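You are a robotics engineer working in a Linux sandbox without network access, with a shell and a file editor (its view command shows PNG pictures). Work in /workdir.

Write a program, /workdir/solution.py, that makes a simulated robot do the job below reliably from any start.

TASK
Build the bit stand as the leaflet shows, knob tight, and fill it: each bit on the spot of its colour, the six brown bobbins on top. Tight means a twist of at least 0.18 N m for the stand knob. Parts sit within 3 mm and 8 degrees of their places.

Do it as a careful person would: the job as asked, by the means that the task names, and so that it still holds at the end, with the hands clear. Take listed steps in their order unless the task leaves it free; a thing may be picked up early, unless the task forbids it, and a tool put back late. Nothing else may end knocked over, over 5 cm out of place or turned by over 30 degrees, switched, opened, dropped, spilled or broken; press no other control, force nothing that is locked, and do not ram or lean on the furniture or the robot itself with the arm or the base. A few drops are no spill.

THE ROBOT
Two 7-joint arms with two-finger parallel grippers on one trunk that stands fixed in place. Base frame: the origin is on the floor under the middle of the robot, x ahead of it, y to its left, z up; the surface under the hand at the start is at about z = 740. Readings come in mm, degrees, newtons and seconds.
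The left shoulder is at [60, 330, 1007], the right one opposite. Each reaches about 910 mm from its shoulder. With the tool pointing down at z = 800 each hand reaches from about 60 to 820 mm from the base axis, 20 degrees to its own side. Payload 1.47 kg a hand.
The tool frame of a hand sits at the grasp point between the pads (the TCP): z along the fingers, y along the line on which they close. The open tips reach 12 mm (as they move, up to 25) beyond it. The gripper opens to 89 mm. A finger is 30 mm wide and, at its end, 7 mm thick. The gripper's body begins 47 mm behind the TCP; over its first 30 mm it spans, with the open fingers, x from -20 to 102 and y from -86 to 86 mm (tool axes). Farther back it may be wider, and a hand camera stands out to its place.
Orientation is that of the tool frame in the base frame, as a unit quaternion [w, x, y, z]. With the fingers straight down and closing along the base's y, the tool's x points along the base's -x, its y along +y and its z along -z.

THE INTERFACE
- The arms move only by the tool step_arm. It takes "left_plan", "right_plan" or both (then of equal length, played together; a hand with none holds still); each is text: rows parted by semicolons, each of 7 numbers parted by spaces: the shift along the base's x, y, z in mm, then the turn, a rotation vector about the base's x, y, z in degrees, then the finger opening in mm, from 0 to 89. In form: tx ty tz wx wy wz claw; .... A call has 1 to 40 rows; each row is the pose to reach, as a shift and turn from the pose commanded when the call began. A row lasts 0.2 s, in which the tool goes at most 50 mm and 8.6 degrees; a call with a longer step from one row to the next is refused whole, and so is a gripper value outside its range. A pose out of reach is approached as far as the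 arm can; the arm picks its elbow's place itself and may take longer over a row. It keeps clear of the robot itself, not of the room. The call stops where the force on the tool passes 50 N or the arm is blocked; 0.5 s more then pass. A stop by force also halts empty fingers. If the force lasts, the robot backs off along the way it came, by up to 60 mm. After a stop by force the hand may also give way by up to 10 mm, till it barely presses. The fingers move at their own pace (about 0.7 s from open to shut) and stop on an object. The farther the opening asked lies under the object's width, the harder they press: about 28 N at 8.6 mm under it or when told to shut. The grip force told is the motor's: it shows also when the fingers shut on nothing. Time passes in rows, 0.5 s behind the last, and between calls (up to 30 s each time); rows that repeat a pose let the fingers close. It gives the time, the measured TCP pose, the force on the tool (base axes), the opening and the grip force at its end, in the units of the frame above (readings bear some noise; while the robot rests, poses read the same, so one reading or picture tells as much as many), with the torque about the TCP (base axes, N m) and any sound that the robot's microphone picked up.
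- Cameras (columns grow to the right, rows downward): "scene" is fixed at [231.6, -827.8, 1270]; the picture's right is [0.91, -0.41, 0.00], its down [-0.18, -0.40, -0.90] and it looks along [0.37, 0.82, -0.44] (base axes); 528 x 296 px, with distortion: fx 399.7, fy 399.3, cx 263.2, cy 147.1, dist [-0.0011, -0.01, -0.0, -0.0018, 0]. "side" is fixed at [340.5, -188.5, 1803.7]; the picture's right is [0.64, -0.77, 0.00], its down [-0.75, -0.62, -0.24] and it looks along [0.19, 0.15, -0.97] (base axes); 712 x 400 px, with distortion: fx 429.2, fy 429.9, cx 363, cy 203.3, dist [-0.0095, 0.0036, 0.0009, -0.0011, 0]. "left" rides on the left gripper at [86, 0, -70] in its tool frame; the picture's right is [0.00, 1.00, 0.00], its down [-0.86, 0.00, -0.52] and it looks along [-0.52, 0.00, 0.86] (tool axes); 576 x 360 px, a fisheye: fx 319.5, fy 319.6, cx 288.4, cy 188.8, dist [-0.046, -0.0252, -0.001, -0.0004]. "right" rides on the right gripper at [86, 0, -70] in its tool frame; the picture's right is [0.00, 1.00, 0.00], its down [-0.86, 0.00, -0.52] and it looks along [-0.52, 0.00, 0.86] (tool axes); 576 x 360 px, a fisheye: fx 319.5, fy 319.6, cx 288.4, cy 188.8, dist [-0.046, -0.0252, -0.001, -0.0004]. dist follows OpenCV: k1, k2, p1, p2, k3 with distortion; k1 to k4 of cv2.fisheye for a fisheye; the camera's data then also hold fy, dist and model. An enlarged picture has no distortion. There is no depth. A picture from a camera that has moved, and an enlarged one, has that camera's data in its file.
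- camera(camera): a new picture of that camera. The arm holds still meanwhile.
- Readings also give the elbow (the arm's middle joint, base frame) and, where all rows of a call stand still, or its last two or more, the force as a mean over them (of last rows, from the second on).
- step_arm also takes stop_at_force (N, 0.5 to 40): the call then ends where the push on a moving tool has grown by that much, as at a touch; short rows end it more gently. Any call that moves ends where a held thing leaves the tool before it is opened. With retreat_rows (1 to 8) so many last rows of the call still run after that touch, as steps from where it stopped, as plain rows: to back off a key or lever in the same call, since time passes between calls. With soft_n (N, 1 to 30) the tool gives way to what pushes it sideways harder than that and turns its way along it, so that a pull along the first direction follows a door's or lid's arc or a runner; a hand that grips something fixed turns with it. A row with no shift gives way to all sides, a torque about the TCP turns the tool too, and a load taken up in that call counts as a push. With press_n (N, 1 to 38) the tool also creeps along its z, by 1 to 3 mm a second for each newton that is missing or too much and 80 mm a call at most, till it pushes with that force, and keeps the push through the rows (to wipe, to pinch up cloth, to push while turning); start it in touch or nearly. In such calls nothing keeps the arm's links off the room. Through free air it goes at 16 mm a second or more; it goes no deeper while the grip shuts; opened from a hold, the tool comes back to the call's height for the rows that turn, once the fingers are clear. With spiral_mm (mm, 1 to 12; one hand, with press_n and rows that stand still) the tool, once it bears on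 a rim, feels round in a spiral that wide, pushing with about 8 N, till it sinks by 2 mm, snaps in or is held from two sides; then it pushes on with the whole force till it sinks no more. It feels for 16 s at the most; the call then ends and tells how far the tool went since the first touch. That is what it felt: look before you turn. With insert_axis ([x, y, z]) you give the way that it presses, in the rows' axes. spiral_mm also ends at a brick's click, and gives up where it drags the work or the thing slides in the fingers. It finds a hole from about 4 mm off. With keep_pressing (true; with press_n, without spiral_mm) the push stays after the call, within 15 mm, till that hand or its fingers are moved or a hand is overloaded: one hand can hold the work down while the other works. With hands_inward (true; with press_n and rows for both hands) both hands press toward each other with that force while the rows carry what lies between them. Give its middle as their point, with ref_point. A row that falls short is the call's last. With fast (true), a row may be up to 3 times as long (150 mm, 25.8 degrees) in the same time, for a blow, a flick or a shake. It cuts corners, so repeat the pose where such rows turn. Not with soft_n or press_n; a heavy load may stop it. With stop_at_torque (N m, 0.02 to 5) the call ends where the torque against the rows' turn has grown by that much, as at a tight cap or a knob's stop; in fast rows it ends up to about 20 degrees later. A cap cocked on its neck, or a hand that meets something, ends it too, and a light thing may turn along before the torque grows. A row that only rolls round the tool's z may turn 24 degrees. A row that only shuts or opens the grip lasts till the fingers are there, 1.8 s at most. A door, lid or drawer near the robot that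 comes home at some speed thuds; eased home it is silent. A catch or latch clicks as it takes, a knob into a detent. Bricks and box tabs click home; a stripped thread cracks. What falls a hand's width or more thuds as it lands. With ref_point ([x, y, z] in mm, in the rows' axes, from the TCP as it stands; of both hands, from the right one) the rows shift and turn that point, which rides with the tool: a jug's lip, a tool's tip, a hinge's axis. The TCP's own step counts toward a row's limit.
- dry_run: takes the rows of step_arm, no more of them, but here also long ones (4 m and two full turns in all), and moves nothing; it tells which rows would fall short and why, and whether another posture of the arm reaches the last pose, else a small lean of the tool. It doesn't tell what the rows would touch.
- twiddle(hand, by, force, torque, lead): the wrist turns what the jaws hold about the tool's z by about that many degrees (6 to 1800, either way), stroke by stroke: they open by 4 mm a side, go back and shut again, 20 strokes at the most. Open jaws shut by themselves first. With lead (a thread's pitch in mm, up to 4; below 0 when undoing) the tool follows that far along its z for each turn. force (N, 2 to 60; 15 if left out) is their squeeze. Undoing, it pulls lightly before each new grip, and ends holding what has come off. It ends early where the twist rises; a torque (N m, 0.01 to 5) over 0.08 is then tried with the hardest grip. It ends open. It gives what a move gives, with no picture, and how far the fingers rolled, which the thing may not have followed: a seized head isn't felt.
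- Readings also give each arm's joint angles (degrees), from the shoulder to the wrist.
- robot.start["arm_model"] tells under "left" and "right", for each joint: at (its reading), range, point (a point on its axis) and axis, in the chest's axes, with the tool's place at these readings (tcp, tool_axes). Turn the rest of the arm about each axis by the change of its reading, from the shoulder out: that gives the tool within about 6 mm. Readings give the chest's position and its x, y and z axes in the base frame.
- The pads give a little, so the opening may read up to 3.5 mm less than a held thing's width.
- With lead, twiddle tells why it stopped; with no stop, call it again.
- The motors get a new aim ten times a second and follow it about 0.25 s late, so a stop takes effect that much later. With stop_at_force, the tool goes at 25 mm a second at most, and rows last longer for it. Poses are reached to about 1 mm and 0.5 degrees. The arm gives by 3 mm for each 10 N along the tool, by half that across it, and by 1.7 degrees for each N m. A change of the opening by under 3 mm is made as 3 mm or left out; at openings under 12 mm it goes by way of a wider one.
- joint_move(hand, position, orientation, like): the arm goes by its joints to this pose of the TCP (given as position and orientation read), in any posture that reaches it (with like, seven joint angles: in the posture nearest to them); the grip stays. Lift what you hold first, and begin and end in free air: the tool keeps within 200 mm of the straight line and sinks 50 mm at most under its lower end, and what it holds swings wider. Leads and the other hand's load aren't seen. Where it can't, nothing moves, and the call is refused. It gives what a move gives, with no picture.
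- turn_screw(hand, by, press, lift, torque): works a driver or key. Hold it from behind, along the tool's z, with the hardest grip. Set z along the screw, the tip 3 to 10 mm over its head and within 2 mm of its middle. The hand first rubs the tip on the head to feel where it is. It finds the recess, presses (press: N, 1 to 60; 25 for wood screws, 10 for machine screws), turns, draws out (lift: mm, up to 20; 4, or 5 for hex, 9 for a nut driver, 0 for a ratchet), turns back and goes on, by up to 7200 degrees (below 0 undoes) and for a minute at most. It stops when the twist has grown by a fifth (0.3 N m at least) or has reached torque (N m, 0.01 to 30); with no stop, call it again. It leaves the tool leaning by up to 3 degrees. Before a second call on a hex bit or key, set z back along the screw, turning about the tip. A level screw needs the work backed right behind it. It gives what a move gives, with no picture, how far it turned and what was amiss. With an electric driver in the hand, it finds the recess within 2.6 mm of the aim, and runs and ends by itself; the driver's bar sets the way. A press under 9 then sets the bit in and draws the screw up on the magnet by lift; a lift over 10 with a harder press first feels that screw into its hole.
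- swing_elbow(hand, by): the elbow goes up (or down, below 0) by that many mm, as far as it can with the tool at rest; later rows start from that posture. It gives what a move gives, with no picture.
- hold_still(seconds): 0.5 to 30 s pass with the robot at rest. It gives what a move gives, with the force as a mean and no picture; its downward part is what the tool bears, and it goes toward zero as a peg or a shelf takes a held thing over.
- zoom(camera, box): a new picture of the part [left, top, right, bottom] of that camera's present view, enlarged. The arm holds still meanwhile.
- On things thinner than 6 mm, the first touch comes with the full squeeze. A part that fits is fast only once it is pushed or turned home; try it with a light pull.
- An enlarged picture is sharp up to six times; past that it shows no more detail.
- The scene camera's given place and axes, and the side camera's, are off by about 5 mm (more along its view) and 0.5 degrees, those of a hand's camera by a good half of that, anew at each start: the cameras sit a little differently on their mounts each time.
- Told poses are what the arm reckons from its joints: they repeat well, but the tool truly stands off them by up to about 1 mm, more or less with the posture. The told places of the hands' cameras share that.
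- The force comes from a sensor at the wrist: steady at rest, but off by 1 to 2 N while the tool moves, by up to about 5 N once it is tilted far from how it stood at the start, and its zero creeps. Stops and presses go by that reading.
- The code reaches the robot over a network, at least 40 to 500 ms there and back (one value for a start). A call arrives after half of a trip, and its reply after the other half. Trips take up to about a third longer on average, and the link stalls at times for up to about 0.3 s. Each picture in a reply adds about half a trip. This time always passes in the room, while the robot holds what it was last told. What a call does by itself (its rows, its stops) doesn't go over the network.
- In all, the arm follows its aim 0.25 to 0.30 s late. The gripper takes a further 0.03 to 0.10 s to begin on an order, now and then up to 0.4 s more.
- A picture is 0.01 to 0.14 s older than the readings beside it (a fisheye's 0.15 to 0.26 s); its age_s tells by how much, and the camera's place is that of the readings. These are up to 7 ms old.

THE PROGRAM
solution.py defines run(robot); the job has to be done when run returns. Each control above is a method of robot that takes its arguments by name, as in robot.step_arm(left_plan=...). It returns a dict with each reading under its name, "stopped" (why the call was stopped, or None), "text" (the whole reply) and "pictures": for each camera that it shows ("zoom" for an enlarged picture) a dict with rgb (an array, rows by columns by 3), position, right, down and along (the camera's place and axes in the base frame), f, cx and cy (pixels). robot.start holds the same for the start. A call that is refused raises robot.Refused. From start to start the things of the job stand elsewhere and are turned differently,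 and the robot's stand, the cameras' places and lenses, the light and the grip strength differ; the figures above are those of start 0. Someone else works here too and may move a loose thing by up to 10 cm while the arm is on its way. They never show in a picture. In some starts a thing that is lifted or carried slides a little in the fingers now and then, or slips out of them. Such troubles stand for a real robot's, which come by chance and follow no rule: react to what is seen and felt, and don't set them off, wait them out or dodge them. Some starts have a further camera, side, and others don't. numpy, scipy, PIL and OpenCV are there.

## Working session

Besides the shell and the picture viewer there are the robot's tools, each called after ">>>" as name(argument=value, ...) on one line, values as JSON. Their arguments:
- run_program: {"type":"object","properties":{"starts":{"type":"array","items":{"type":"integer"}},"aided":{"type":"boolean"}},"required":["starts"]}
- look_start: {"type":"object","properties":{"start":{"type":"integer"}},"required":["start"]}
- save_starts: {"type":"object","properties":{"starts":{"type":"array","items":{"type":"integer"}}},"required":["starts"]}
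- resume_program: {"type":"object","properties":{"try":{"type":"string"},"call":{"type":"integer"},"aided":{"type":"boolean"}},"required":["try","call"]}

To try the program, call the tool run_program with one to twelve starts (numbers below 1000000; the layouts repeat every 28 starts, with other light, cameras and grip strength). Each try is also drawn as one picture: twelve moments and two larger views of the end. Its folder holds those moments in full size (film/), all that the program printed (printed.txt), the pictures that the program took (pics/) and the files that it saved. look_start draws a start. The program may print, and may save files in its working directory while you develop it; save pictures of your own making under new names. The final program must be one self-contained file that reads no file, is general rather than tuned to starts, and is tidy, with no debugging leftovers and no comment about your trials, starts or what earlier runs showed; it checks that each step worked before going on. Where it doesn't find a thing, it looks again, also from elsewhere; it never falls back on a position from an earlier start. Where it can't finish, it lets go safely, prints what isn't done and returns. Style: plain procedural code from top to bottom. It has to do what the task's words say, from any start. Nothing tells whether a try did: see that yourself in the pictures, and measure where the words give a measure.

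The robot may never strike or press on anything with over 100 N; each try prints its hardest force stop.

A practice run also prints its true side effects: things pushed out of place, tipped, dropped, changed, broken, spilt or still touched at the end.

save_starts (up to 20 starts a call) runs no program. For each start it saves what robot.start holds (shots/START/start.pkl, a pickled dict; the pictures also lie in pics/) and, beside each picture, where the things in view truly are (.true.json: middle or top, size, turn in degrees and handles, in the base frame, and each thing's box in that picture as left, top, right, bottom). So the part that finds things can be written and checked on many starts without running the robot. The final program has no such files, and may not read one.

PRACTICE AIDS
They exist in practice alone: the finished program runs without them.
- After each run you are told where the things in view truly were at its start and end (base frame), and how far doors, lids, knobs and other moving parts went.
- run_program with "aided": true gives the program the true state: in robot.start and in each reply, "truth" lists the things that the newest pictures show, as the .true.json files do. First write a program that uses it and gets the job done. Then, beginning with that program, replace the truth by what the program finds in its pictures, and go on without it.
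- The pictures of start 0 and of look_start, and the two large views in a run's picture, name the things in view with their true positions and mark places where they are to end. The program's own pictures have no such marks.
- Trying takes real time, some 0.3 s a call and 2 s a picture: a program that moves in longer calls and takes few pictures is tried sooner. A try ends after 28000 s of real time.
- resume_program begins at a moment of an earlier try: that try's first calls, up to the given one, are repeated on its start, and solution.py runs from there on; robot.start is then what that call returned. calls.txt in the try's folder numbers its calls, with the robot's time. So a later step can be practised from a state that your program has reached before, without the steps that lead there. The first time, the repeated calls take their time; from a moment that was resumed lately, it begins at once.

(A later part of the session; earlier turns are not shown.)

```bash
cd /workdir; cat src/i_job.py
```

```text
# ---------------------------------------------------------------- the job

MOST_ROUNDS = 18  # for one job


def list_jobs():
    """The leaflet's parts with their steps, each with its pose in the base's own frame."""
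    jobs = [Record(kind=colour, name=colour + " bit", step=i // 5, p=BASE_SOCKETS[SPOTS.index(colour)] + SOCKET_FLOOR * UP)
            for i, colour in enumerate(LOWER_BITS)]
    jobs += [Record(kind=kind, name=kind, step=2 + i, p=height * UP) for i, (kind, height) in enumerate(SEATS.items())]
    jobs += [Record(kind="brown", name="brown bobbin", step=5, p=foot + (SEATS["tier"] + SOCKET_FLOOR) * UP) for foot in TIER_SOCKETS]
    return [changed(job, p=job.p + WAIST[job.kind] * UP, R=np.eye(3), tried=False, tight=False, done=False, rounds=0, setbacks=0)
            for job in jobs]


def gap_between(one, another):
    ours, theirs = (placed(part, np.vstack(SKINS[part.kind]))[::5] for part in (one, another))
    return length(ours[:, None] - theirs).min()


def without(jobs, plan):
    """What a plan gives if the parts of these done jobs are thought away."""
    for job in jobs:
        job.done = False
    try:
        return plan()
    finally:
        for job in jobs:
            job.done = True


def lay_aside(part, grasp, job=None):
    """Moves a loose part, or the seated part of a done job, to a free place."""
    seen = hover_over(part, *grasp)
    forget(part)
    if job:
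        job.done, job.tried = False, True
    pick(seen, *grasp[:2])
    if job:
        job.tried = False
    put_down(HANDS)
    world.last_seen = None


def unseat_for(part):
    """For a part that fell onto the stand: takes out one of the seated bits that bar the way to it; tells whether it did."""
    seated = [job for job in world.jobs if job.done and job.kind in HEADS and seat_of(job).p[2] > part.p[2] - 10]
    seated = sorted(seated, key=lambda job: gap_between(part, seat_of(job)))[:7]

    def freed(jobs):
        return without(jobs, lambda: any(grasps(hand, part, CARRYING_LEANS, [0]) for hand in HANDS))
    barring = next((seated[:count] for count in range(1, len(seated) + 1) if freed(seated[:count])), [])
    for job in barring[-2::-1]:
        rest = [one for one in barring if one is not job]
        barring = rest if freed(rest) else barring
    for job in barring:
        bit = seat_of(job)
        grasp = without([job], lambda: plan_shifting(bit, resting_places(bit, HANDS)))
        if grasp:
            lay_aside(bit, grasp, job)
            return True
    return False


def make_room(part):
    """Frees a hemmed-in part: lays a neighbour aside, or else shoves the part itself."""
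    if length(flat(part.p - world.base.p)) < BASE_RADIUS and unseat_for(part):
        return
    stroke = plan_shove(part)
    for near in sorted((near for near in loose_parts() if near is not part), key=lambda near: gap_between(part, near)):
        grasp = gap_between(part, near) < (15 if stroke else 60) and plan_shifting(near, resting_places(near, HANDS))
        if grasp:
            return lay_aside(near, grasp)
    if not stroke:
        raise Setback(f"the {part.kind} part is hemmed in")
    shove(part, *stroke)


def work_on(job):
    """One round of a job: its part is fitted, or driven home, or laid out so that it can be gripped for fitting."""
    part = inspect(job) if job.tried else None
    if accept(job, part, seat_of(job)):
        return
    job.tried = bool(part)
    part = part or locate(job.kind)
    for _ in range(3):
        hands, fitting = plan_fitting(part, job)
        if job.tried and not fitting:
            raise Setback(f"the {job.name} cannot be gripped in its place")
        grasp = fitting or plan_shifting(part, resting_places(part, hands))
        if not grasp:
            return make_room(part)
        world.last_seen = part.p
        world.misses.append((part.kind, part.p))
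        seen = hover_over(part, *grasp)
        as_planned = length(seen.p - part.p) < 3.5 and abs(seen.R[:, 2] @ part.R[:, 2]) > np.cos(np.radians(8))
        part.p, part.R = seen.p, seen.R
        if as_planned:
            break
    if job.tried:
        return press_home(job, part, *grasp[:2])
    pick(part, *grasp[:2])
    forget(part)
    world.misses.pop()
    if fitting:
        fit_part(job)
    else:
        put_down(hands)


def attempt(action, *arguments, times=3):
    """Repeats an action till it works, each time a little differently; tells whether it did."""
    for _ in range(times):
        try:
            action(*arguments)
            return True
        except TROUBLES as setback:
            print(setback)
            world.doubt = min(world.doubt + 0.5, 1.5)
    return False


def pursue(job):
    """Works on a job till it is done or has had three more setbacks."""
    world.last_seen, patience = None, job.setbacks + 3
    while not job.done and job.setbacks < patience and job.rounds < MOST_ROUNDS:
        job.rounds += 1
        world.doubt = min(0.3 * job.setbacks, 1.5)
        try:
            if not world.stand_known:
                find_stand()
            work_on(job)
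        except TROUBLES as setback:
            print(f"{job.name}: {setback}")
            job.setbacks += 1
            world.stand_known &= not isinstance(setback, Surprise)
            attempt(let_go)


def do_jobs():
    """Does the jobs step by step, the far bobbins first; one that keeps failing waits for the others of its step."""
    while True:
        step = min((job.step for job in world.jobs if not job.done), default=None)
        waiting = [job for job in world.jobs if job.step == step and not job.done and job.rounds < MOST_ROUNDS]
        if not waiting:
            return
        pursue(min(waiting, key=lambda job: (job.setbacks // 3, -seat_of(job).p[0] * (job.kind == "brown"))))


def review():
    """Looks the stand over; a bit that is not plainly in its socket is taken up again as a job."""
    world.doubt = 0
    views = find_stand()
    for job in world.jobs:
        if job.done and job.kind in HEADS and not seen_in_seat(views, seat_of(job), 0):
            job.done, job.tried = False, True


def run(robot):
    connect(robot)
    world.jobs, world.parts, world.misses, world.snags = list_jobs(), [], [], []
    world.doubt, world.chance, world.stand_known = 0.0, np.random.default_rng(0), True
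    if attempt(get_bearings, times=5):
        do_jobs()
        attempt(review)
        do_jobs()
    for hand in HANDS:
        attempt(park, hand)
    for job in world.jobs:
        if not job.done:
            print("not done:", job.name)
```

```bash
cd /workdir; cat src/h_act.py
```

```text
# ---------------------------------------------------------------- picking up and putting down

HOVER = 32.0  # height above a grasp from which the part is measured once more
KNOB_TORQUE = 0.26  # N m
AIMS = (-0.6, -0.6, -0.6, -2.0, 0.8, -1.3, 0.1)  # beyond a socket's middle, along the line of sight, for one push after another


def aligned(R, axis, wanted):
    """The rotation R, turned by the least amount that brings the axis onto the wanted one."""
    return Rotation.align_vectors([wanted], [axis])[0].as_matrix() @ R


def angle_between(one, another):
    return np.degrees(np.arccos(np.clip(one @ another, -1, 1)))


def look_at(hand, part):
    middle = part.p - 16 * part.R[:, 2] * (part.kind not in ("spacer", "knob"))
    return look(hand, middle, 130 if part.kind == "tier" else 72)


def ready(hand, width):
    rise(hand)
    set_claw(hand, width)


def hover_over(part, hand, grip, p, R):
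    """Brings the open hand over a grasp and measures the part from there."""
    ready(hand, grip.width + 2 * FINGER_GAP)
    travel(hand, p + HOVER * UP, R)
    if (R @ grip.R)[:, 2] @ part.R[:, 2] < 0:
        part = changed(part, R=part.R @ turn([180, 0, 0]))
    view, seen = look_at(hand, part), part
    for leeway in (2.5, 1):
        tilts = freedom(turns=(leeway, leeway, leeway * (part.kind == "tier")), axes=seen.R)
        seen = refit([view], seen, np.vstack([freedom((leeway, leeway, 0)), tilts]))
    if seen.score < 0.4 or length(seen.p - part.p) > 10:
        raise Setback(f"the {part.kind} part is not where it was")
    return seen


def take_hold(part, hand, grip):
    """From just above the part: lowers the hand around it and grips it."""
    R = pose(hand)[1]
    R = aligned(R, R @ grip.R[:, 2], part.R[:, 2])
    p = part.p - R @ grip.p
    glide(hand, p + HOVER * UP, R)
    feel_down(hand, pose(hand)[0][2] - p[2])
    held = within(*pose(hand), part)
    if not on_pads(held.p + grip.station * held.R[:, 2]) or pose(hand)[0][2] > p[2] + 5:
        raise Surprise(f"the hand met something beside the {part.kind} part")
    held.p[1] = -grip.station * held.R[1, 2]
    set_claw(hand, 0)
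    rig.grip = changed(grip, hand=hand, p=held.p, R=held.R)


def on_pads(point):
    return abs(point[0]) < 15.5 and point[2] < 24


def pick(part, hand, grip):
    take_hold(part, hand, grip)
    nudge(hand, 50 * UP)
    check_grip()


def held_part(view=None):
    return out_of(*((view.tcp, view.tool) if view else pose(rig.grip.hand)), rig.grip)


def lower_end(part):
    return part.p - WAIST[part.kind] * part.R[:, 2]


def mouth_of(seat):
    return lower_end(seat) + (SOCKET_HEIGHT - SOCKET_FLOOR) * UP


def held_tip():
    return lower_end(held_part())


def still_held():
    return opening(rig.grip.hand) > rig.grip.width - 7


def side_view():
    """The parked hand's view of the held part, lined up by the holding fingers, and the finger that stands before the part."""
    hand = rig.grip.hand
    p, R = pose(hand)
    view = look(open_wide(other(hand)), p + 20 * R[:, 2], 120, wait=0)
    facing = R[:, 1] @ unit(view.eye - p)
    far, near = [points for points, _ in finger_shape(opening(hand))[2:]][::1 if facing > 0 else -1]
    seen, _, score = fit([view], [(far, 1), (near, 2)], p, R, freedom((3, 3, 0), axes=frame(p - view.eye)))
    if abs(facing) > 0.4 and score > 0.35:
        return changed(view, eye=view.eye + p - seen), near @ R.T + p
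    return None, None


def check_grip(view=None, side=None, finger=None):
    """Makes sure that the part is still in the fingers, and measures how it sits there.
    The hand's own view tells little along its line of sight; for that there is the side view."""
    grip = rig.grip
    if not still_held():
        raise Setback(f"the {grip.kind} part is not in the fingers")
    view = view or look_at(grip.hand, held_part())
    part, shape = held_part(view), None
    if not grip.station and grip.kind in HEADS:
        limit = np.array([99, opening(grip.hand) / 2, 99])  # the pads sink into the head
        shape = [((np.clip(placed(grip, points), -limit, limit) - grip.p) @ grip.R, rank) for points, rank in SHAPES[grip.kind]]
    tilts = freedom(turns=(3, 1, 3), axes=view.tool)
    seen = refit([view], part, np.vstack([freedom((1.2, 1.2, 0), axes=frame(part.p - view.eye)), tilts]), shape=shape)
    slid = refit([view], part, across_sight(view, part, 3.5, 9, 3), shape=shape)
    if slid.score > seen.score + 0.12:
        seen = slid
    if seen.score < 0.3:
        raise Setback(f"the {grip.kind} part is not to be seen in the fingers")
    if side:
        turned = refit([side], seen, freedom((1.5, 0, 1.5), (0, 6, 0), view.tool), [finger])
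        both = refit([view, side], turned, freedom((1, 0.5, 1), (1, 1, 1), view.tool), [finger], shape)
        if turned.score > 0.35 and both.score > seen.score - 0.1:
            seen = both
    held = within(view.tcp, view.tool, seen)
    rig.grip = changed(grip, p=held.p, R=held.R)


def sight_tip(views):
    """Finds the end of the held bit's shank by the edges that two views have in common there, and tilts the grip to suit."""
    grip, ends = rig.grip, np.arange(-3, 3.01, 0.1)

    def clarity(spots, normals):
        marks = []
        for view in views:
            part = held_part(view)
            axes = frame(lower_end(part) - view.eye, -part.R[:, 2])[:, :2].T
            points = lower_end(part) + (spots + ends[:, None, None] * [1, 0]) @ axes
            jump = length(np.subtract(*(seen_at(view, points + step * normals @ axes) for step in (0.3, -0.3))))
            marks.append(jump / (jump + 0.1))
        return np.sqrt(np.prod(marks, 0))

    def flanks(start, end):
        left, right = (clarity(np.linspace([start, k * SHANK], [end, k * SHANK], 9), np.array([0, k])).mean(1) for k in (-1, 1))
        return np.sqrt(left * right)
    around = heading(np.arange(-60, 61, 20))[:, :2]
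    cap = np.exp(np.log(clarity(1.4 * around - [1.15, 0], around) + 0.03).mean(1))
    merit = cap + flanks(-2.6, -1) - 0.6 * flanks(0.6, 2.2) - 0.015 * ends ** 2
    surplus, sight = ends[merit.argmax()], unit(lower_end(grip) - CAMERA_AT)
    if merit.max() > 1.05 and abs(surplus) > 0.35:
        tilt = np.degrees(surplus / WAIST[grip.kind] / max(-sight @ grip.R[:, 2], 0.4))
        rig.grip = changed(grip, R=turn(tilt * unit(np.cross(grip.R[:, 2], sight))) @ grip.R)


def release():
    """Opens the fingers a little; gives the part as it was let go."""
    part = held_part()
    rig.grip, world.last_seen = None, part.p
    set_claw(part.hand, part.width + 2 * FINGER_GAP)
    return part


def put_down(hands):
    """Lays the held part on a free place, so that one of these hands can pick it up for fitting."""
    hand = rig.grip.hand
    for _ in range(3):
        merit, p, R = best_resting(hand, resting_places(held_part(), hands), rig.grip)
        if merit == -np.inf:
            break
        try:
            travel(hand, p + 15 * UP, R)
            if feel_down(hand, 17, force=2) > 7:
                part = release()
                world.parts.insert(0, Record(kind=part.kind, p=part.p, R=part.R, trust=0.9))
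                return rise(hand)
        except Surprise:
            find_stand()
        world.snags.append(p + R @ rig.grip.p)
    raise Setback(f"the {rig.grip.kind} part cannot be put down as it is held")


def shove(part, hand, p, R, stroke):
    ready(hand, 0)
    travel(hand, p, R)
    play(hand, rows_to(hand, p + stroke, stride=4), stop_at_force=4)
    world.last_seen = part.p = part.p + flat(pose(hand)[0] - p) - 6 * unit(stroke)
    nudge(hand, -3 * unit(stroke))
    rise(hand)


def let_go():
    """After a setback: sets down what a hand may still hold, and takes the hands up."""
    rig.busy = None
    if rig.grip and still_held():
        hand = rig.grip.hand
        try:
            put_down(HANDS)
        except Setback as setback:
            print("setting it down as it is:", setback)
    if rig.grip and still_held():
        try:
            travel(hand, at_height(free_spots(held_part())[0][0], world.table + 130), pose(hand)[1])
        except Setback as setback:
            print("setting it down right here:", setback)
        feel_down(hand, pose(hand)[0][2] - world.table - 15, force=2)
        release()
    if rig.grip:
        world.last_seen, rig.grip = pose(rig.grip.hand)[0], None
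    for hand in sorted(HANDS, key=lambda hand: -pose(hand)[0][2]):
        rise(hand)


# ---------------------------------------------------------------- fitting parts to the stand

def upright_at(point, R, tolerance=0.0):
    """The tool pose, near the rotation R, that holds the part upright with its lower end at this point."""
    axis = R @ rig.grip.R[:, 2]
    if angle_between(axis, UP) > tolerance:
        R = aligned(R, axis, UP)
    return point - R @ lower_end(rig.grip), R


def steer(point, **options):
    """Takes the held part's lower end to a point nearby."""
    hand = rig.grip.hand
    p, R = upright_at(point, pose(hand)[1], 1.5)
    if length(turn_between(pose(hand)[1], R)) > 10:
        raise Surprise(f"the {rig.grip.kind} part has turned in the fingers")
    glide(hand, p, R, **options)


def screens_in(view, but=None):
    parts = [part for part in fitted() if part.kind != but] + ([held_part(view)] if rig.grip else [])
    return [body for part in parts for body in bodies(part)] + [placed(world.base, ROD_SHAPE[0][0])]


def sight_stand(views, on_tier, base):
    """The base's pose from these views of its sockets or of the tier's, near the given pose."""
    mount, shape = base, BASE_SHAPE
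    if on_tier:
        mount, shape = out_of(base.p, base.R, job_of("tier")), SHAPES["tier"]
    p, R, score = fit(views, shape, mount.p, mount.R, freedom((2, 2, 0.8), (0, 0, 1.2)), screens_in(views[-1], "tier" if on_tier else None))
    if score < 0.35:
        raise Surprise("the stand is not where it was")
    base = out_of(p, R, within(mount.p, mount.R, base))
    base.R = spin(azimuth(base.R[:, 0]))
    world.base = changed(base, p=at_height(base.p, world.base.p[2]))
    return base


def sight_mouth(view, mouth):
    """A socket's mouth as the view shows it near the given place, or None."""
    ways = freedom((0.7, 0.7, 0), axes=frame(mouth - view.eye))
    mouth, _, score = fit([view], socket_shape(-SOCKET_HEIGHT * UP), mouth, np.eye(3), ways, bodies(held_part(view)), (1, 0.3))
    return mouth if score > 0.3 else None


def sight_socket(job):
    """From high over the socket: brings the held bit's tip just over its mouth; gives that mouth and the way in which it is seen."""
    hand, on_tier = rig.grip.hand, job.kind == "brown"
    first = look(hand, mouth_of(seat_of(job)) + 25 * UP, 150)
    check_grip(first, *side_view())
    base = sight_stand([first], on_tier, world.base)
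    steer(placed(base, mouth_of(job)) + 6 * UP, stop_at_force=4)
    view = look(hand, placed(base, mouth_of(job)) + 18 * UP, 80)
    check_grip(view)
    sight_tip([first, view])
    mouth = sight_mouth(view, placed(sight_stand([first, view], on_tier, base), mouth_of(job)))
    if mouth is None:
        raise Surprise("the socket is not where it was")
    return mouth, (mouth - view.eye) / length(flat(mouth - view.eye))


def push_in(mouth):
    """Lowers the bit slowly and yieldingly, so that the socket's funnel can guide it; tells how far its tip got below the mouth."""
    sunk = (mouth - held_tip())[2]
    for _ in range(4):
        depth, stride = (9, 0.4) if sunk < 5 else (19, 1.2)
        gain = feel_down(rig.grip.hand, depth - sunk, force=9, stride=stride, soft_n=1.5)
        sunk = (mouth - held_tip())[2]
        if not 0.8 < sunk < SOCKET_HEIGHT - 0.5 or gain < 0.3:
            break
    return sunk


def beside_socket(mouth):
    """Whether the held bit is seen to pass behind the socket's far rim or before its brass wall."""
    view = look(rig.grip.hand, mouth, 50)
    mouth = sight_mouth(view, mouth)
    if mouth is None:
        return False
    sight = (mouth - view.eye) / length(flat(mouth - view.eye))

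    def strips(asides, heights):
        return seen_at(view, mouth + grid(asides, heights) @ np.array([np.cross(UP, sight), UP]))
    rim = np.arange(-1.5 * sight[2], 0.5 - 4.9 * sight[2], 0.1)
    crossing = length((strips([-0.4, 0, 0.4], rim + 0.25) - strips([-0.4, 0, 0.4], rim - 0.25)).mean(0)).max()
    left, middle, right = tint(view, strips([-2.8, 0, 2.8], np.arange(-8, -3.4, 0.5)))[..., 1].mean(1)
    return min(left, right) < -0.35 and (crossing > 0.33 or middle > min(left, right) + 0.35)


def insert_bit(job, R):
    """Steers the held bit's tip over its socket by sight and pushes it home; gives its seat as it was sighted.
    After a miss, the height at which the tip struck tells how far it is off along the line of sight."""
    hand, amends = rig.grip.hand, 0.0
    travel(hand, *upright_at(mouth_of(seat_of(job)) + SIGHTING * UP, R))
    for aim in AIMS:
        mouth, sight = sight_socket(job)
        if length(flat(mouth - held_tip())) < 2.5:
            for _ in range(2):
                if length(flat(mouth + (aim + amends) * sight - held_tip())) > 0.6:
                    steer(mouth + (aim + amends) * flat(sight) + 4 * UP)
            sunk = push_in(mouth)
            if sunk > 5 and not beside_socket(mouth):
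                return changed(job, p=mouth - mouth_of(job) + job.p, R=np.eye(3))
            surplus = sunk - SOCKET_HEIGHT * (sunk > 5)
            amends = np.clip(surplus / -sight[2], -2.5, 2.5) * (abs(surplus) < 2.2)
        nudge(hand, (mouth + SIGHTING * UP - held_tip())[2] * UP)
    raise Setback(f"the {job.name} does not go into its socket")


def find_rod(job, R):
    """Sights the top of the rod from two sides, past the held part; gives where it is."""
    hand, top = rig.grip.hand, world.base.p + ROD_HEIGHT * UP
    p, R = upright_at(top + 22 * UP, R)
    stations = p - unit(flat(R[:, 0])) * (55 if job.kind == "tier" else 10) + np.outer([-50, -25, 0, 25, 50], R[:, 1])
    stations = stations[postures(hand, stations, np.array([R] * 5))[1] > 5][:4]
    if len(stations) < 2:
        raise Setback("the rod cannot be sighted from here")
    travel(hand, stations[0], R)
    views = [look(hand, top - 25 * UP, 90)]
    glide(hand, stations[-1], R)
    views.append(look(hand, top - 25 * UP, 90))
    parts = [changed(part, p=part.p - world.base.p) for part in fitted() if part.kind in SEATS]
    shape = ROD_SHAPE + [(body, 4) for part in parts for body in bodies(part)[:2]]
    foot, _, score = fit(views, shape, world.base.p, np.eye(3), freedom((2.5, 2.5, 1)), bodies(held_part(views[-1])))
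    if score < 0.35:
        raise Surprise("the stand is not where it was")
    world.base.p = at_height(foot, world.base.p[2])
    return foot + ROD_HEIGHT * UP


def set_on_rod(job, R):
    """Brings the held part's hole down over the top of the rod; gives where that top is."""
    top = find_rod(job, R)
    steer(top + 15 * UP)
    check_grip()
    steer(top + 6 * UP)
    if length(flat(top - held_tip())) > 0.5:
        steer(top + 5 * UP)
    feel_down(rig.grip.hand, 20)
    return top


def slide_down_rod(job, R):
    hand, top = rig.grip.hand, set_on_rod(job, R)
    if (top - held_tip())[2] < 5:
        play(hand, np.zeros((2, 6)), press_n=8, spiral_mm=5, insert_axis=[0, 0, -1])
    if (top - held_tip())[2] < 5:
        raise Surprise(f"the {job.name} does not go onto the rod")
    seat = changed(job, p=top - ROD_HEIGHT * UP + job.p, R=held_part().R)
    feel_down(hand, (held_part().p - seat.p)[2] + 2, force=6, soft_n=4)
    return seat


def run_down(hand, seat):
    """Turns the knob till it stands its torque without giving any more; tells whether it came to that."""
    rig.grip = None
    for _ in range(7):
        reply = command("twiddle", hand=hand, by=1800, force=15, torque=KNOB_TORQUE, lead=THREAD_PITCH)
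        rig.claw[hand], seat.p = opening(hand), at_height(pose(hand)[0], seat.p[2])
        if "torque" not in (reply["stopped"] or ""):
            knob = opening(hand) > girth("knob") and seen_in_seat([look_at(hand, seat)], seat)
            if not knob:
                raise Surprise("the knob is not on the rod")
            nudge(hand, np.clip((knob.p - pose(hand)[0])[2] + 13, -5, 0) * UP)
        elif abs(reply["fingers rolled"]) < 10:
            return True
    return False


def tighten(job, seat):
    """Screws the gripped knob tight while the other hand holds the base."""
    hand, helper = rig.grip.hand, other(rig.grip.hand)
    p, R = plan_steadying(helper)
    rig.busy = hand
    ready(helper, 0)
    travel(helper, p - STAND_OFF * R[:, 2], R)
    try:
        glide(helper, p, stop_at_force=4)
        feel_down(helper, 10)
        play(helper, np.zeros((4, 6)), press_n=14, insert_axis=[0, 0, -1], keep_pressing=True)
        world.stand_known = False
        job.tight = run_down(hand, seat)
    finally:
        nudge(helper, 6 * UP)
        glide(helper, p - STAND_OFF * R[:, 2])
        park(helper)
        rig.busy = None


def screw_on_knob(job, R):
    seat = changed(job, p=set_on_rod(job, R) - ROD_HEIGHT * UP + job.p, R=np.eye(3))
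    if abs(rig.grip.p[0]) > 1.5:
        knob = release()
        take_hold(knob, knob.hand, grip_of("knob", 0, 17 * UP))
    tighten(job, seat)
    return seat


def seen_in_seat(views, seat, highest=10):
    """The part as the views show it at its seat or up to this much above, or None if it is not there."""
    ways = np.vstack([freedom((0.6, 0.6, 2.5)), freedom(turns=(1.5, 1.5, 5 * (seat.kind == "tier")))])
    screens = [solid([(-1, 4.9), (SOCKET_HEIGHT, 4.9)]) + lower_end(seat)] * (seat.kind in HEADS)
    screens += [body for part in fitted() if part.step > max(seat.step, 1) for body in bodies(part)]
    fits = [refit(views, changed(seat, p=seat.p + lift * UP), ways, screens) for lift in np.arange(0, highest + 1, 5)]
    seen = max(fits, key=lambda part: part.score)
    borne_out = seen.score > 0.53 or (seen.score > 0.44 and (seat.kind == "tier" or mean_credit(views, seen) > 0.38))
    return seen if borne_out and length(flat(seen.p - seat.p)) < 3 and seen.p[2] > seat.p[2] - 4 else None


def inspect(job):
    """Looks from above whether the job's part is at or above its seat."""
    seat = seat_of(job)
    highest = ROD_HEIGHT - SEATS[job.kind] if job.kind in SEATS else SOCKET_HEIGHT
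    return seen_in_seat(stereo(seat.p, 170), seat, highest)


def accept(job, seen, seat):
    """Counts the job as done if its part was seen right down in its seat."""
    job.done = bool(seen) and seen.p[2] < seat.p[2] + 2 and (job.kind != "knob" or job.tight)
    if job.done:
        world.last_seen = None
        if job.kind == "tier":
            turn_tier(seen.R)
    return job.done


def leave_in_seat(job, seat, hand):
    """Lets go of the part and looks whether it sits in its place."""
    if rig.grip:
        release()
    nudge(hand, 25 * UP)
    seen = seen_in_seat([look_at(hand, seat)], seat)
    rise(hand)
    if not accept(job, seen, seat):
        raise Surprise(f"the {job.name} is not right in its place")


def press_home(job, part, hand, grip):
    """Grips a part that stands high in its place, or a knob that is not tight, and finishes the work."""
    seat = changed(job, p=at_height(part.p, seat_of(job).p[2]), R=part.R)
    take_hold(part, hand, grip)
    try:
        if job.kind == "knob":
            tighten(job, seat)
        else:
            feel_down(hand, (part.p - seat.p)[2] + 7, force=min(9 + 3 * job.setbacks, 20), soft_n=3)
    finally:
        if rig.grip:
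            release()
    leave_in_seat(job, seat, hand)


def fit_part(job):
    """Puts the held part in its place on the stand."""
    hand = rig.grip.hand
    way = {"spacer": slide_down_rod, "tier": slide_down_rod, "knob": screw_on_knob}.get(job.kind, insert_bit)
    for attempts_left in (2, 1, 0):
        merit, _, R = best_fitting(hand, job, rig.grip)
        if merit == -np.inf:
            raise Setback(f"the {job.name} cannot be fitted as it is held")
        job.tried = True
        try:
            seat = way(job, R)
        except Surprise as surprise:
            if not (attempts_left and rig.grip):
                raise
            print(f"{job.name}: {surprise}")
            find_stand()
        else:
            return leave_in_seat(job, seat, hand)
```

```bash
cd /workdir; cat src/a_head.py src/b_arm.py
```

```text
"""Builds the bit stand and fills it. Lengths are in mm, angles in degrees, poses are (position, rotation matrix)."""
from types import SimpleNamespace as Record

import cv2
import numpy as np
from scipy.optimize import least_squares
from scipy.spatial.transform import Rotation

cv2.setNumThreads(1)

HANDS = ("left", "right")
UP = np.array([0.0, 0.0, 1.0])
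TABLE = 740.0
CRUISE = 975.0  # height of the TCP for long moves
WRIST = 247.0  # its distance from the middle of the wrist

rig = Record()  # the robot, its latest readings and its calibration
world = Record()  # what is known about the things on the table


class Setback(Exception):
    """A step did not work out; its caller looks again and repeats it."""


class Surprise(Setback):
    """The stand, or something else in the hand's way, is not where it was thought to be."""


TROUBLES = (Setback, ValueError, LookupError, cv2.error)  # the last three: a picture or a plan held nothing to reckon with


# ---------------------------------------------------------------- geometry

def length(v):
    return np.linalg.norm(v, axis=-1)


def unit(v):
    v = np.asarray(v, float)
    return v / np.maximum(length(v), 1e-9)[..., None]


def turn(vector):
    return Rotation.from_rotvec(np.array(vector, float), degrees=True).as_matrix()


def turn_between(old, new):
    return Rotation.from_matrix(new @ np.swapaxes(old, -1, -2)).as_rotvec(degrees=True)


def spin(angle):
    return turn(np.multiply.outer(angle, UP))


def heading(angle):
    return spin(angle)[..., 0]


def azimuth(v):
    return np.degrees(np.arctan2(v[..., 1], v[..., 0]))


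def wrap(angle, period=360.0):
    return (angle + period / 2) % period - period / 2


def flat(v):
    return np.asarray(v, float) * [1, 1, 0]


def at_height(point, z):
    return flat(point) + z * UP


def frame(z, x=(1, 0.12, 0.05)):
    """The rotation with this z axis whose x axis is nearest to x."""
    z = unit(z)
    x = unit(x - z * np.sum(z * x, -1, keepdims=True))
    return np.stack([x, np.cross(z, x), z], -1)


def ring(radius, z, centre=(0, 0), count=32):
    return radius * heading(np.arange(count) * 360 / count) + [centre[0], centre[1], z]


def solid(profile, centre=(0, 0), count=32):
    """Points on a convex turned body; the profile lists (height, radius)."""
    return np.vstack([ring(radius, z, centre, count) for z, radius in profile])


def changed(record, **fields):
    return Record(**{**vars(record), **fields})


def placed(thing, points):
    """Points of a thing's own frame in the frame that its pose is given in."""
    return points @ thing.R.T + thing.p


def within(p, R, thing):
    """The thing with its pose given in the frame (p, R)."""
    return changed(thing, p=(thing.p - p) @ R, R=R.T @ thing.R)


def out_of(p, R, thing):
    return changed(thing, p=p + R @ thing.p, R=R @ thing.R)


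def grid(*axes):
    return np.stack(np.meshgrid(*axes, indexing="ij"), -1)


# ---------------------------------------------------------------- arms

def connect(robot):
    start = robot.start
    rig.robot, rig.readings, rig.grip, rig.busy = robot, dict(start), None, None
    rig.claw = {hand: min(start[hand + "_grip_width"], 89) for hand in HANDS}
    rig.lens = {hand: start["pictures"].get(hand) or robot.camera(camera=hand)["pictures"][hand] for hand in HANDS}
    rig.offset = {hand: np.zeros(6) for hand in HANDS}
    rig.wood = {hand: np.array([0.14, -0.25]) for hand in HANDS}
    rig.arm = {}
    chest, chest_axes = np.array(start["chest position"]), np.array(start["chest axes"])
    for hand in HANDS:
        model = start["arm_model"][hand]
        rig.arm[hand] = Record(
            at=np.array(model["at"]), range=np.array(model["range"]), points=chest + model["point"] @ chest_axes,
            axes=unit(model["axis"] @ chest_axes), tcp=chest + model["tcp"] @ chest_axes,
            tool=(model["tool_axes"] @ chest_axes).T)


def shoulder(hand):
    return rig.arm[hand].points[0]


def side_of(hand):
    return 1 if hand == "left" else -1


def other(hand):
    return "left" if hand == "right" else "right"


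def pose(hand):
    w, x, y, z = rig.readings[hand + "_orientation"]
    return np.array(rig.readings[hand + "_position"], float), Rotation.from_quat([x, y, z, w]).as_matrix()


def opening(hand):
    return rig.readings[hand + "_grip_width"]


def forward(hand, joints):
    """For rows of joint angles: the tool's poses, and a point and an axis for every joint."""
    arm = rig.arm[hand]
    turns = turn(((joints - arm.at)[..., None] * arm.axes).reshape(-1, 3)).reshape(-1, 7, 3, 3)
    R, shift = np.tile(np.eye(3), (len(joints), 1, 1)), 0
    points, axes = [], []
    for i in range(7):
        points.append(R @ arm.points[i] + shift)
        axes.append(R @ arm.axes[i])
        R = R @ turns[:, i]
        shift = points[i] - R @ arm.points[i]
    return R @ arm.tcp + shift, R @ arm.tool, np.stack(points, 1), np.stack(axes, 1)


def postures(hand, p, R):
    """Elbow-up joint angles for rows of tool poses, and how many degrees each leaves to spare (below 0: out of reach)."""
    arm = rig.arm[hand]
    p, R = np.reshape(p, (-1, 3)), np.reshape(R, (-1, 3, 3))
    joints = np.tile([0.0, 15, 0, 100, 0, 55, 0], (len(p), 1))
    joints[:, 0] = arm.axes[0, 2] * azimuth(p - WRIST * R[:, :, 2] - shoulder(hand))
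    stiffness = np.array([0, 0, 0.3, 0, 0.1, 0])
    for i in range(32):
        tcp, tool, points, axes = forward(hand, joints)
        miss = np.hstack([(p - tcp) / 300, np.cross(tool[:, :, 2], R[:, :, 2])])
        swing = np.cross(tool[:, None, :, 2], np.cross(axes, tool[:, None, :, 2]))
        J = np.concatenate([np.cross(axes, tcp[:, None] - points) / 300, swing], 2)[:, :6]
        JJ = J @ J.transpose(0, 2, 1)
        pull = -np.radians(joints[:, :6]) * stiffness * (i < 24)
        wish = J @ miss[..., None] + 1e-3 * pull[..., None]
        change = np.degrees(np.linalg.solve(JJ + 1e-3 * np.eye(6), wish)[..., 0])
        joints[:, :6] += change * np.minimum(1, 20 / (np.abs(change).max(1, keepdims=True) + 1e-9))
    tcp, tool, points, axes = forward(hand, joints)
    joints[:, 6] = np.sum(turn_between(tool, R) * axes[:, 6], 1)
    spare = np.minimum(joints - arm.range[:, 0], arm.range[:, 1] - joints).min(1)
    elbow = (points[:, 3] - shoulder(hand)) * [1, side_of(hand), 1]
    behind = np.where(elbow[:, 0] < 30, 32 - elbow[:, 1], 99)  # the elbow stays off what is behind and beside the shoulder
    across = np.minimum(length(flat(points[:, 5] - shoulder(other(hand)))) - 300, side_of(hand) * points[:, 5, 1] + 260) / 3
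    spare = np.min([spare, joints[:, 3] - 27, behind, across], 0)
    missed = (length(p - tcp) > 1) | (np.sum(tool[:, :, 2] * R[:, :, 2], 1) < 0.9999)
    return joints, np.where(missed, -99, spare)


def command(name, **arguments):
    try:
        reply = getattr(rig.robot, name)(**arguments)
    except rig.robot.Refused as refusal:
        raise Setback(f"{name} was refused: {refusal}")
    rig.readings.update(reply)
    return reply


def play(hand, rows, **options):
    """Plays rows of (shift, turn) at the present opening; tells why the call stopped, if it did."""
    plan = "; ".join(" ".join(f"{v:.3f}" for v in [*row, rig.claw[hand]]) for row in rows)
    stopped = command("step_arm", **{hand + "_plan": plan}, **options)["stopped"]
    if stopped and "left the tool" in stopped:
        raise Setback("the part slipped out of the fingers")
    return stopped


def arrive(hand, p, stopped):
    if stopped or length(pose(hand)[0] - p) > 6:
        raise Surprise(f"the {hand} hand did not get where it was sent")


def rows_to(hand, p, R=None, stride=40.0):
    p0, R0 = pose(hand)
    whole = np.r_[p - p0, np.zeros(3) if R is None else turn_between(R0, R)]
    count = int(np.clip(np.ceil(max(length(whole[:3]) / stride, length(whole[3:]) / 8)), 1, 40))
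    return np.outer(np.arange(1, count + 1) / count, whole)


def glide(hand, p, R=None, **options):
    """Moves the tool along a straight line; goes on once if it falls short, as it does after a push."""
    stopped = play(hand, rows_to(hand, p, R), **options)
    if not stopped and length(pose(hand)[0] - p) > 2.5:
        stopped = play(hand, rows_to(hand, p, R), **options)
    arrive(hand, p, stopped)


def nudge(hand, shift, **options):
    glide(hand, pose(hand)[0] + shift, **options)


def feel_down(hand, depth, force=3, stride=None, **options):
    """Lowers the tool till it touches; tells how far it went."""
    before = pose(hand)[0]
    play(hand, rows_to(hand, before - depth * UP, stride=stride or max(2, depth / 12)), stop_at_force=force, **options)
    return (before - pose(hand)[0])[2]


def set_claw(hand, width):
    rig.claw[hand] = float(np.clip(width, 0, 89))
    play(hand, np.zeros((3, 6)))


def swing(hand, goal, p=None, R=None, splits=3):
    """Goes to a posture by the joints. Where the tool would sag or stray on the way, goes by a raised halfway posture."""
    path = np.linspace(rig.readings[hand + "_joint angles"], goal, 11)
    tcps, tools = forward(hand, path)[:2]
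    strays = tcps - np.linspace(tcps[0], tcps[-1], 11)
    if splits == 0 or (strays[:, 2].min() > -30 and length(strays).max() < 150):
        x, y, z, w = Rotation.from_matrix(tools[-1] if R is None else R).as_quat().tolist()
        position = (tcps[-1] if p is None else p).tolist()
        try:
            stopped = command("joint_move", hand=hand, position=position, orientation=[w, x, y, z], like=goal.tolist())["stopped"]
        except Setback:
            if splits == 0:
                raise
        else:
            if stopped:
                raise Setback(f"the {hand} arm was stopped on its way")
            return
    halfways = path[5] + np.outer(np.arange(-20, 21), [0, 0.6, 0, 0.8, 0, 0, 0])
    swing(hand, halfways[np.abs(forward(hand, halfways)[0][:, 2] - tcps[[0, -1], 2].mean() - 15).argmin()], splits=splits - 1)
    swing(hand, goal, p, R, splits - 1)


def joint_move(hand, p, R):
    joints, spare = postures(hand, p, R)
    if spare[0] < 3:
        raise Setback(f"a pose is out of the {hand} arm's reach")
    swing(hand, joints[0], p, R)


def above(hand, p, R, share=1.0):
    """The point at this share of the way from a pose up to cruising height, which bends inward where the arm would be stretched."""
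    lift = np.maximum(CRUISE - p[..., 2:], 0) * UP
    reach = p + lift - WRIST * R[..., 2] - shoulder(hand)
    return p + share * lift - share ** 2 * np.clip(length(reach) - 700, 0, 0.4 * length(lift))[..., None] * unit(flat(reach))


def climb(hand, p, R, shares, **options):
    """Follows the way up from a pose, or down to it."""
    points = np.array([above(hand, p, R, share) for share in shares])
    arrive(hand, points[-1], play(hand, np.c_[points - pose(hand)[0], 0 * points], **options))


def rise(hand):
    if pose(hand)[0][2] < CRUISE - 15:
        climb(hand, *pose(hand), np.linspace(0, 1, 7)[1:])


def park(hand):
    """Takes the hand to its side of the table, from where its camera overlooks the stand."""
    p, inward = np.array([450, 495 * side_of(hand), 1015]), unit([0.3, -side_of(hand), 0])
    if length(pose(hand)[0] - p) > 20:
        rise(hand)
        joint_move(hand, p, frame(0.5 * inward - UP, -inward))


def travel(hand, p, R):
    """Goes up, over and carefully down to a pose, with the other arm out of the way unless it is at work."""
    if rig.busy != other(hand):
        park(other(hand))
    rise(hand)
    joint_move(hand, above(hand, p, R), R)
    if p[2] < CRUISE - 1:
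        climb(hand, p, R, np.linspace(1, 0, 7)[1:], stop_at_force=5)
```

```bash
cd /workdir; cat src/f_survey.py; cat t43.py
```

```text
# ---------------------------------------------------------------- looking around

SURVEY = [(x, y) for xs, y in (((510, 730), -350), ((730, 510), -120), ((510, 730), 110), ((730, 510), 340)) for x in xs]
OUTSKIRTS = [(400, -500), (620, -540), (380, -260), (380, -40), (380, 200), (400, 440), (620, 520)]


def peer(hand, target, span, aside=0.0, back=0.0):
    """A picture of the target from above, or from as near to that as the arm gets."""
    outward = unit(flat(target - shoulder(hand)))
    eye = at_height(target, 1085) + aside * np.cross(UP, outward) - back * outward
    choices = sorted(grid([0, 50, -50, 100, -100, 160, 230], [0, 60, -60, 120, -120]).reshape(-1, 2), key=length)
    p, R = map(np.array, zip(*[camera_pose(eye - retreat * outward, target, spin(roll) @ outward) for retreat, roll in choices]))
    p[:, 2] = np.maximum(p[:, 2], CRUISE)
    for i in np.flatnonzero(postures(hand, p, R)[1] > 12)[:1]:
        travel(hand, p[i], R[i])
        return look(hand, target, span)
    raise Setback("a place is out of sight")


def hand_for_view(point):
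    """The hand that holds something; else the one on the side of this point, opened wide."""
    if rig.grip:
        return rig.grip.hand
    return open_wide("left" if point[1] > -10 else "right")


def open_wide(hand):
    if rig.claw[hand] < 80:
        rise(hand)
        set_claw(hand, 89)
    return hand


def overview(places, shift=(0, 0)):
    views = []
    for place in places:
        target = at_height(np.r_[np.add(place, shift), 0], TABLE + 10)
        try:
            views.append(peer(hand_for_view(target), target, 285))
        except Setback as setback:
            print("skipping a view:", setback)
    return views


def stereo(target, span):
    hand = hand_for_view(target)
    return [peer(hand, target, span, aside + world.chance.normal(0, 25 * world.doubt), 25) for aside in (-70, 70)]


def calibrate_on_fingers(hand):
    """Finds how the camera sits from its pictures of the fingers; gives (view, points on the fingers, their pixels)."""
    peer(hand, np.array([520, 0.7 * shoulder(hand)[1], TABLE]), 100)
    marks = []
    for width in (24, 60):
        set_claw(hand, width)
        view = look(hand, placed(Record(p=pose(hand)[0], R=pose(hand)[1]), 8 * UP), width + 45)
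        view.clear[:] = 1
        shape, p, R = finger_shape(opening(hand)), view.tcp, view.tool
        if not marks:
            p, R, _ = fit([view], shape, p, R, freedom((4, 4, 4), axes=R))
        p, R, score = fit([view], shape, p, R, freedom((1, 1, 1), (0.4, 0.4, 0.4), R))
        if score < 0.25:
            raise Setback(f"the {hand} camera does not show its fingers")
        points = grid([-15, 15], [-width / 2, width / 2], [-10, 22]).reshape(-1, 3)
        marks.append((view, view.tcp + points @ view.tool.T, project(view, p + points @ R.T)))
        if len(marks) == 1:
            rig.offset[hand] = np.r_[(view.eye - p) @ R - CAMERA_AT, turn_between(CAMERA_AXES, R.T @ view.axes.T)]
    return marks


def calibrate_on_base(hand, finger_marks):
    """Refines how the camera sits with pictures of the base at three rolls of the wrist, and learns the wood's colour."""
    base, marks = world.base, []
    R = frame(0.4 * unit(flat(base.p - shoulder(hand))) - UP, UP)
    open_wide(hand)
    for roll in (0, 110, -110):
        travel(hand, base.p - 225 * R[:, 2], R @ spin(roll))
        view = look(hand, base.p, 180)
        seen, turned, score = fit([view], BASE_SHAPE, base.p, base.R, freedom((2.5, 2.5, 2.5), (0.3, 0.3, 0.7)))
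        if score < 0.4:
            raise Setback("the base is not where it was")
        marks.append((view, project(view, seen + BASE_SOCKETS @ turned.T)))

    def misses(x):
        sockets = base.p + x[6:9] + BASE_SOCKETS @ (base.R @ spin(x[9])).T
        return np.concatenate([(project(mounted(view, x[:6]), sockets) - pixels).ravel() for view, pixels in marks]
                              + [0.5 * (project(mounted(view, x[:6]), points) - pixels).ravel() for view, points, pixels in finger_marks])
    solution = least_squares(misses, np.r_[rig.offset[hand], np.zeros(4)])
    if np.sqrt(np.mean(solution.fun ** 2)) > 1.5:
        raise Setback(f"the {hand} camera's pictures do not agree")
    rig.offset[hand] = solution.x[:6]
    rig.wood[hand] = rig.wood[hand] + np.median(colours_at([mounted(view) for view, _ in marks], base.p + ring(35, 0)), 0)
    return base.p[2] + solution.x[8]


def get_bearings():
    """Calibrates both hand cameras and maps the table."""
    finger_marks = {hand: calibrate_on_fingers(hand) for hand in HANDS}
    views = overview(SURVEY, world.chance.normal(0, 40 * world.doubt, 2))
    find_base(views, TABLE + MAT_THICKNESS + BASE_THICKNESS, 3)
    top = np.mean([calibrate_on_base(hand, finger_marks[hand]) for hand in reversed(HANDS)])
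    views = [mounted(view) for view in views]
    find_base(views, top, 0.3)
    find_furnishings(views)
    take_stock(views)


def job_of(kind):
    return next(job for job in world.jobs if job.kind == kind)


def seat_of(job):
    """The job's part as it is to sit on the stand, with its pose in the frame of the robot."""
    return out_of(world.base.p, world.base.R, job)


def fitted():
    return [seat_of(job) for job in world.jobs if job.done]


def turn_tier(R):
    """Notes how the tier is turned on the base; the bobbins' seats turn with it."""
    change = spin(wrap(azimuth(R[:, 0]) - azimuth(seat_of(job_of("tier")).R[:, 0]), 60))
    for job in world.jobs:
        if job.kind in ("tier", "brown"):
            job.p, job.R = change @ job.p, change @ job.R


def find_stand():
    """Finds the base anew around its last place, or else anywhere on the table; gives the views that show it."""
    top = world.base.p[2]
    try:
        views = stereo(world.base.p, 320)
        find_base(views, top, 0)
    except Setback:
        views = overview(SURVEY, world.chance.normal(0, 30, 2))
        find_base(views, top, 0)
    if job_of("tier").done:
        above_it = [body for part in fitted() if part.step > job_of("tier").step for body in bodies(part)]
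        tier = refit(views, seat_of(job_of("tier")), freedom((0.5, 0.5, 0.5), (0, 0, 10)), above_it)
        if tier.score > 0.45:
            turn_tier(tier.R)
    world.stand_known = True
    return views


def take_stock(views):
    """Replaces what was known of the loose parts in these views by what they show; trusts a guess less where it has failed before."""
    wanted, spots = {job.kind for job in world.jobs if not job.done}, placed(world.base, BASE_SOCKETS + 5 * UP)
    seen = [part for part in detect(views, wanted) if length(part.p - spots).min() > 9
            and not any(same_place(part, done) for done in fitted() if done.kind == part.kind)]
    for part in seen:
        z, radius = np.vstack(PROFILES[part.kind]).T
        core = placed(part, np.outer(z, UP))
        gap = np.min(core[:, 2] - radius * length(flat(part.R[:, 2])) - ground(core))
        part.p = part.p - UP * gap * (-7 < gap < 2.5)
        part.trust = part.score - 0.04 * sum(kind == part.kind and length(flat(part.p - p)) < 10 for kind, p in world.misses)
    unseen = [part for part in world.parts if not showing_whole(views, part.p, 25) and not any(same_place(part, new) for new in seen)]
    world.parts = sorted(seen + unseen, key=lambda part: -part.trust)
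    return sorted(seen, key=lambda part: -part.trust)


def loose_parts():
    """The surest guesses, as many of each kind as are neither fitted nor held."""
    left = [job.kind for job in world.jobs if not job.done]
    counts = {kind: left.count(kind) - bool(rig.grip and rig.grip.kind == kind) for kind in left}
    return [part for kind, count in counts.items() for part in [part for part in world.parts if part.kind == kind][:count]]


def forget(part):
    world.parts = [known for known in world.parts if known is not part]


def locate(kind):
    """Finds a loose part of this kind and measures its pose; searches ever wider if it is not where it was."""
    searches, tries = [(SURVEY, 40), (OUTSKIRTS, 20)], 0
    while True:
        least = (0.54 if len(searches) == 2 else 0.51) - 0.03 * world.doubt
        guess = next((part for part in loose_parts() if part.kind == kind and (part.trust > least or len(searches) < 2)), None)
        if guess and tries < 4 and (world.last_seen is None or length(flat(guess.p - world.last_seen)) < 50):
            world.last_seen, tries = None, tries + 1
            for part in take_stock(stereo(guess.p - 10 * flat(guess.R[:, 2]), 150)):
                if part.kind == kind and part.score > least and length(flat(part.p - guess.p)) < 40:
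                    return part
            forget(guess)
            world.misses.append((kind, guess.p))
            if guess.trust > 0.58:
                world.last_seen = guess.p
        elif world.last_seen is not None:
            around, world.last_seen = world.last_seen, None
            take_stock(stereo(at_height(around, world.table), 290))
        elif searches:
            (places, scatter), tries = searches.pop(0), 0
            take_stock(overview(places, world.chance.normal(0, scatter, 2)))
        else:
            raise Setback(f"no loose {kind} part is in sight")
from off import *
from t21 import hands
for s in (0,1,3,4,6,10,11,13,9):
    tag=f'21_{s}'; fake(s); H=hands(tag); L=open(rundir(tag)+'/log.txt').read()
    for a,b in sorted(set((int(a),int(b)) for a,b in re.findall(r'fit find_stand n\[(\d+), (\d+)\]',L)))[-2:]:
        restore(tag,b+1); vs=[picture(tag,n,*H[max(k for k in H if k<n)]) for n in (a,b)]; out=[]
        for job in world.jobs:
            if job.done and job.kind in HEADS:
                r=seen_in_seat(vs,seat_of(job),0); out.append(job.kind[:3]+(f'{r.score*100:.0f}/{(r.p-seat_of(job).p)[2]:.0f}' if r else '-NO'))
        print(tag,a,' '.join(out))
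```

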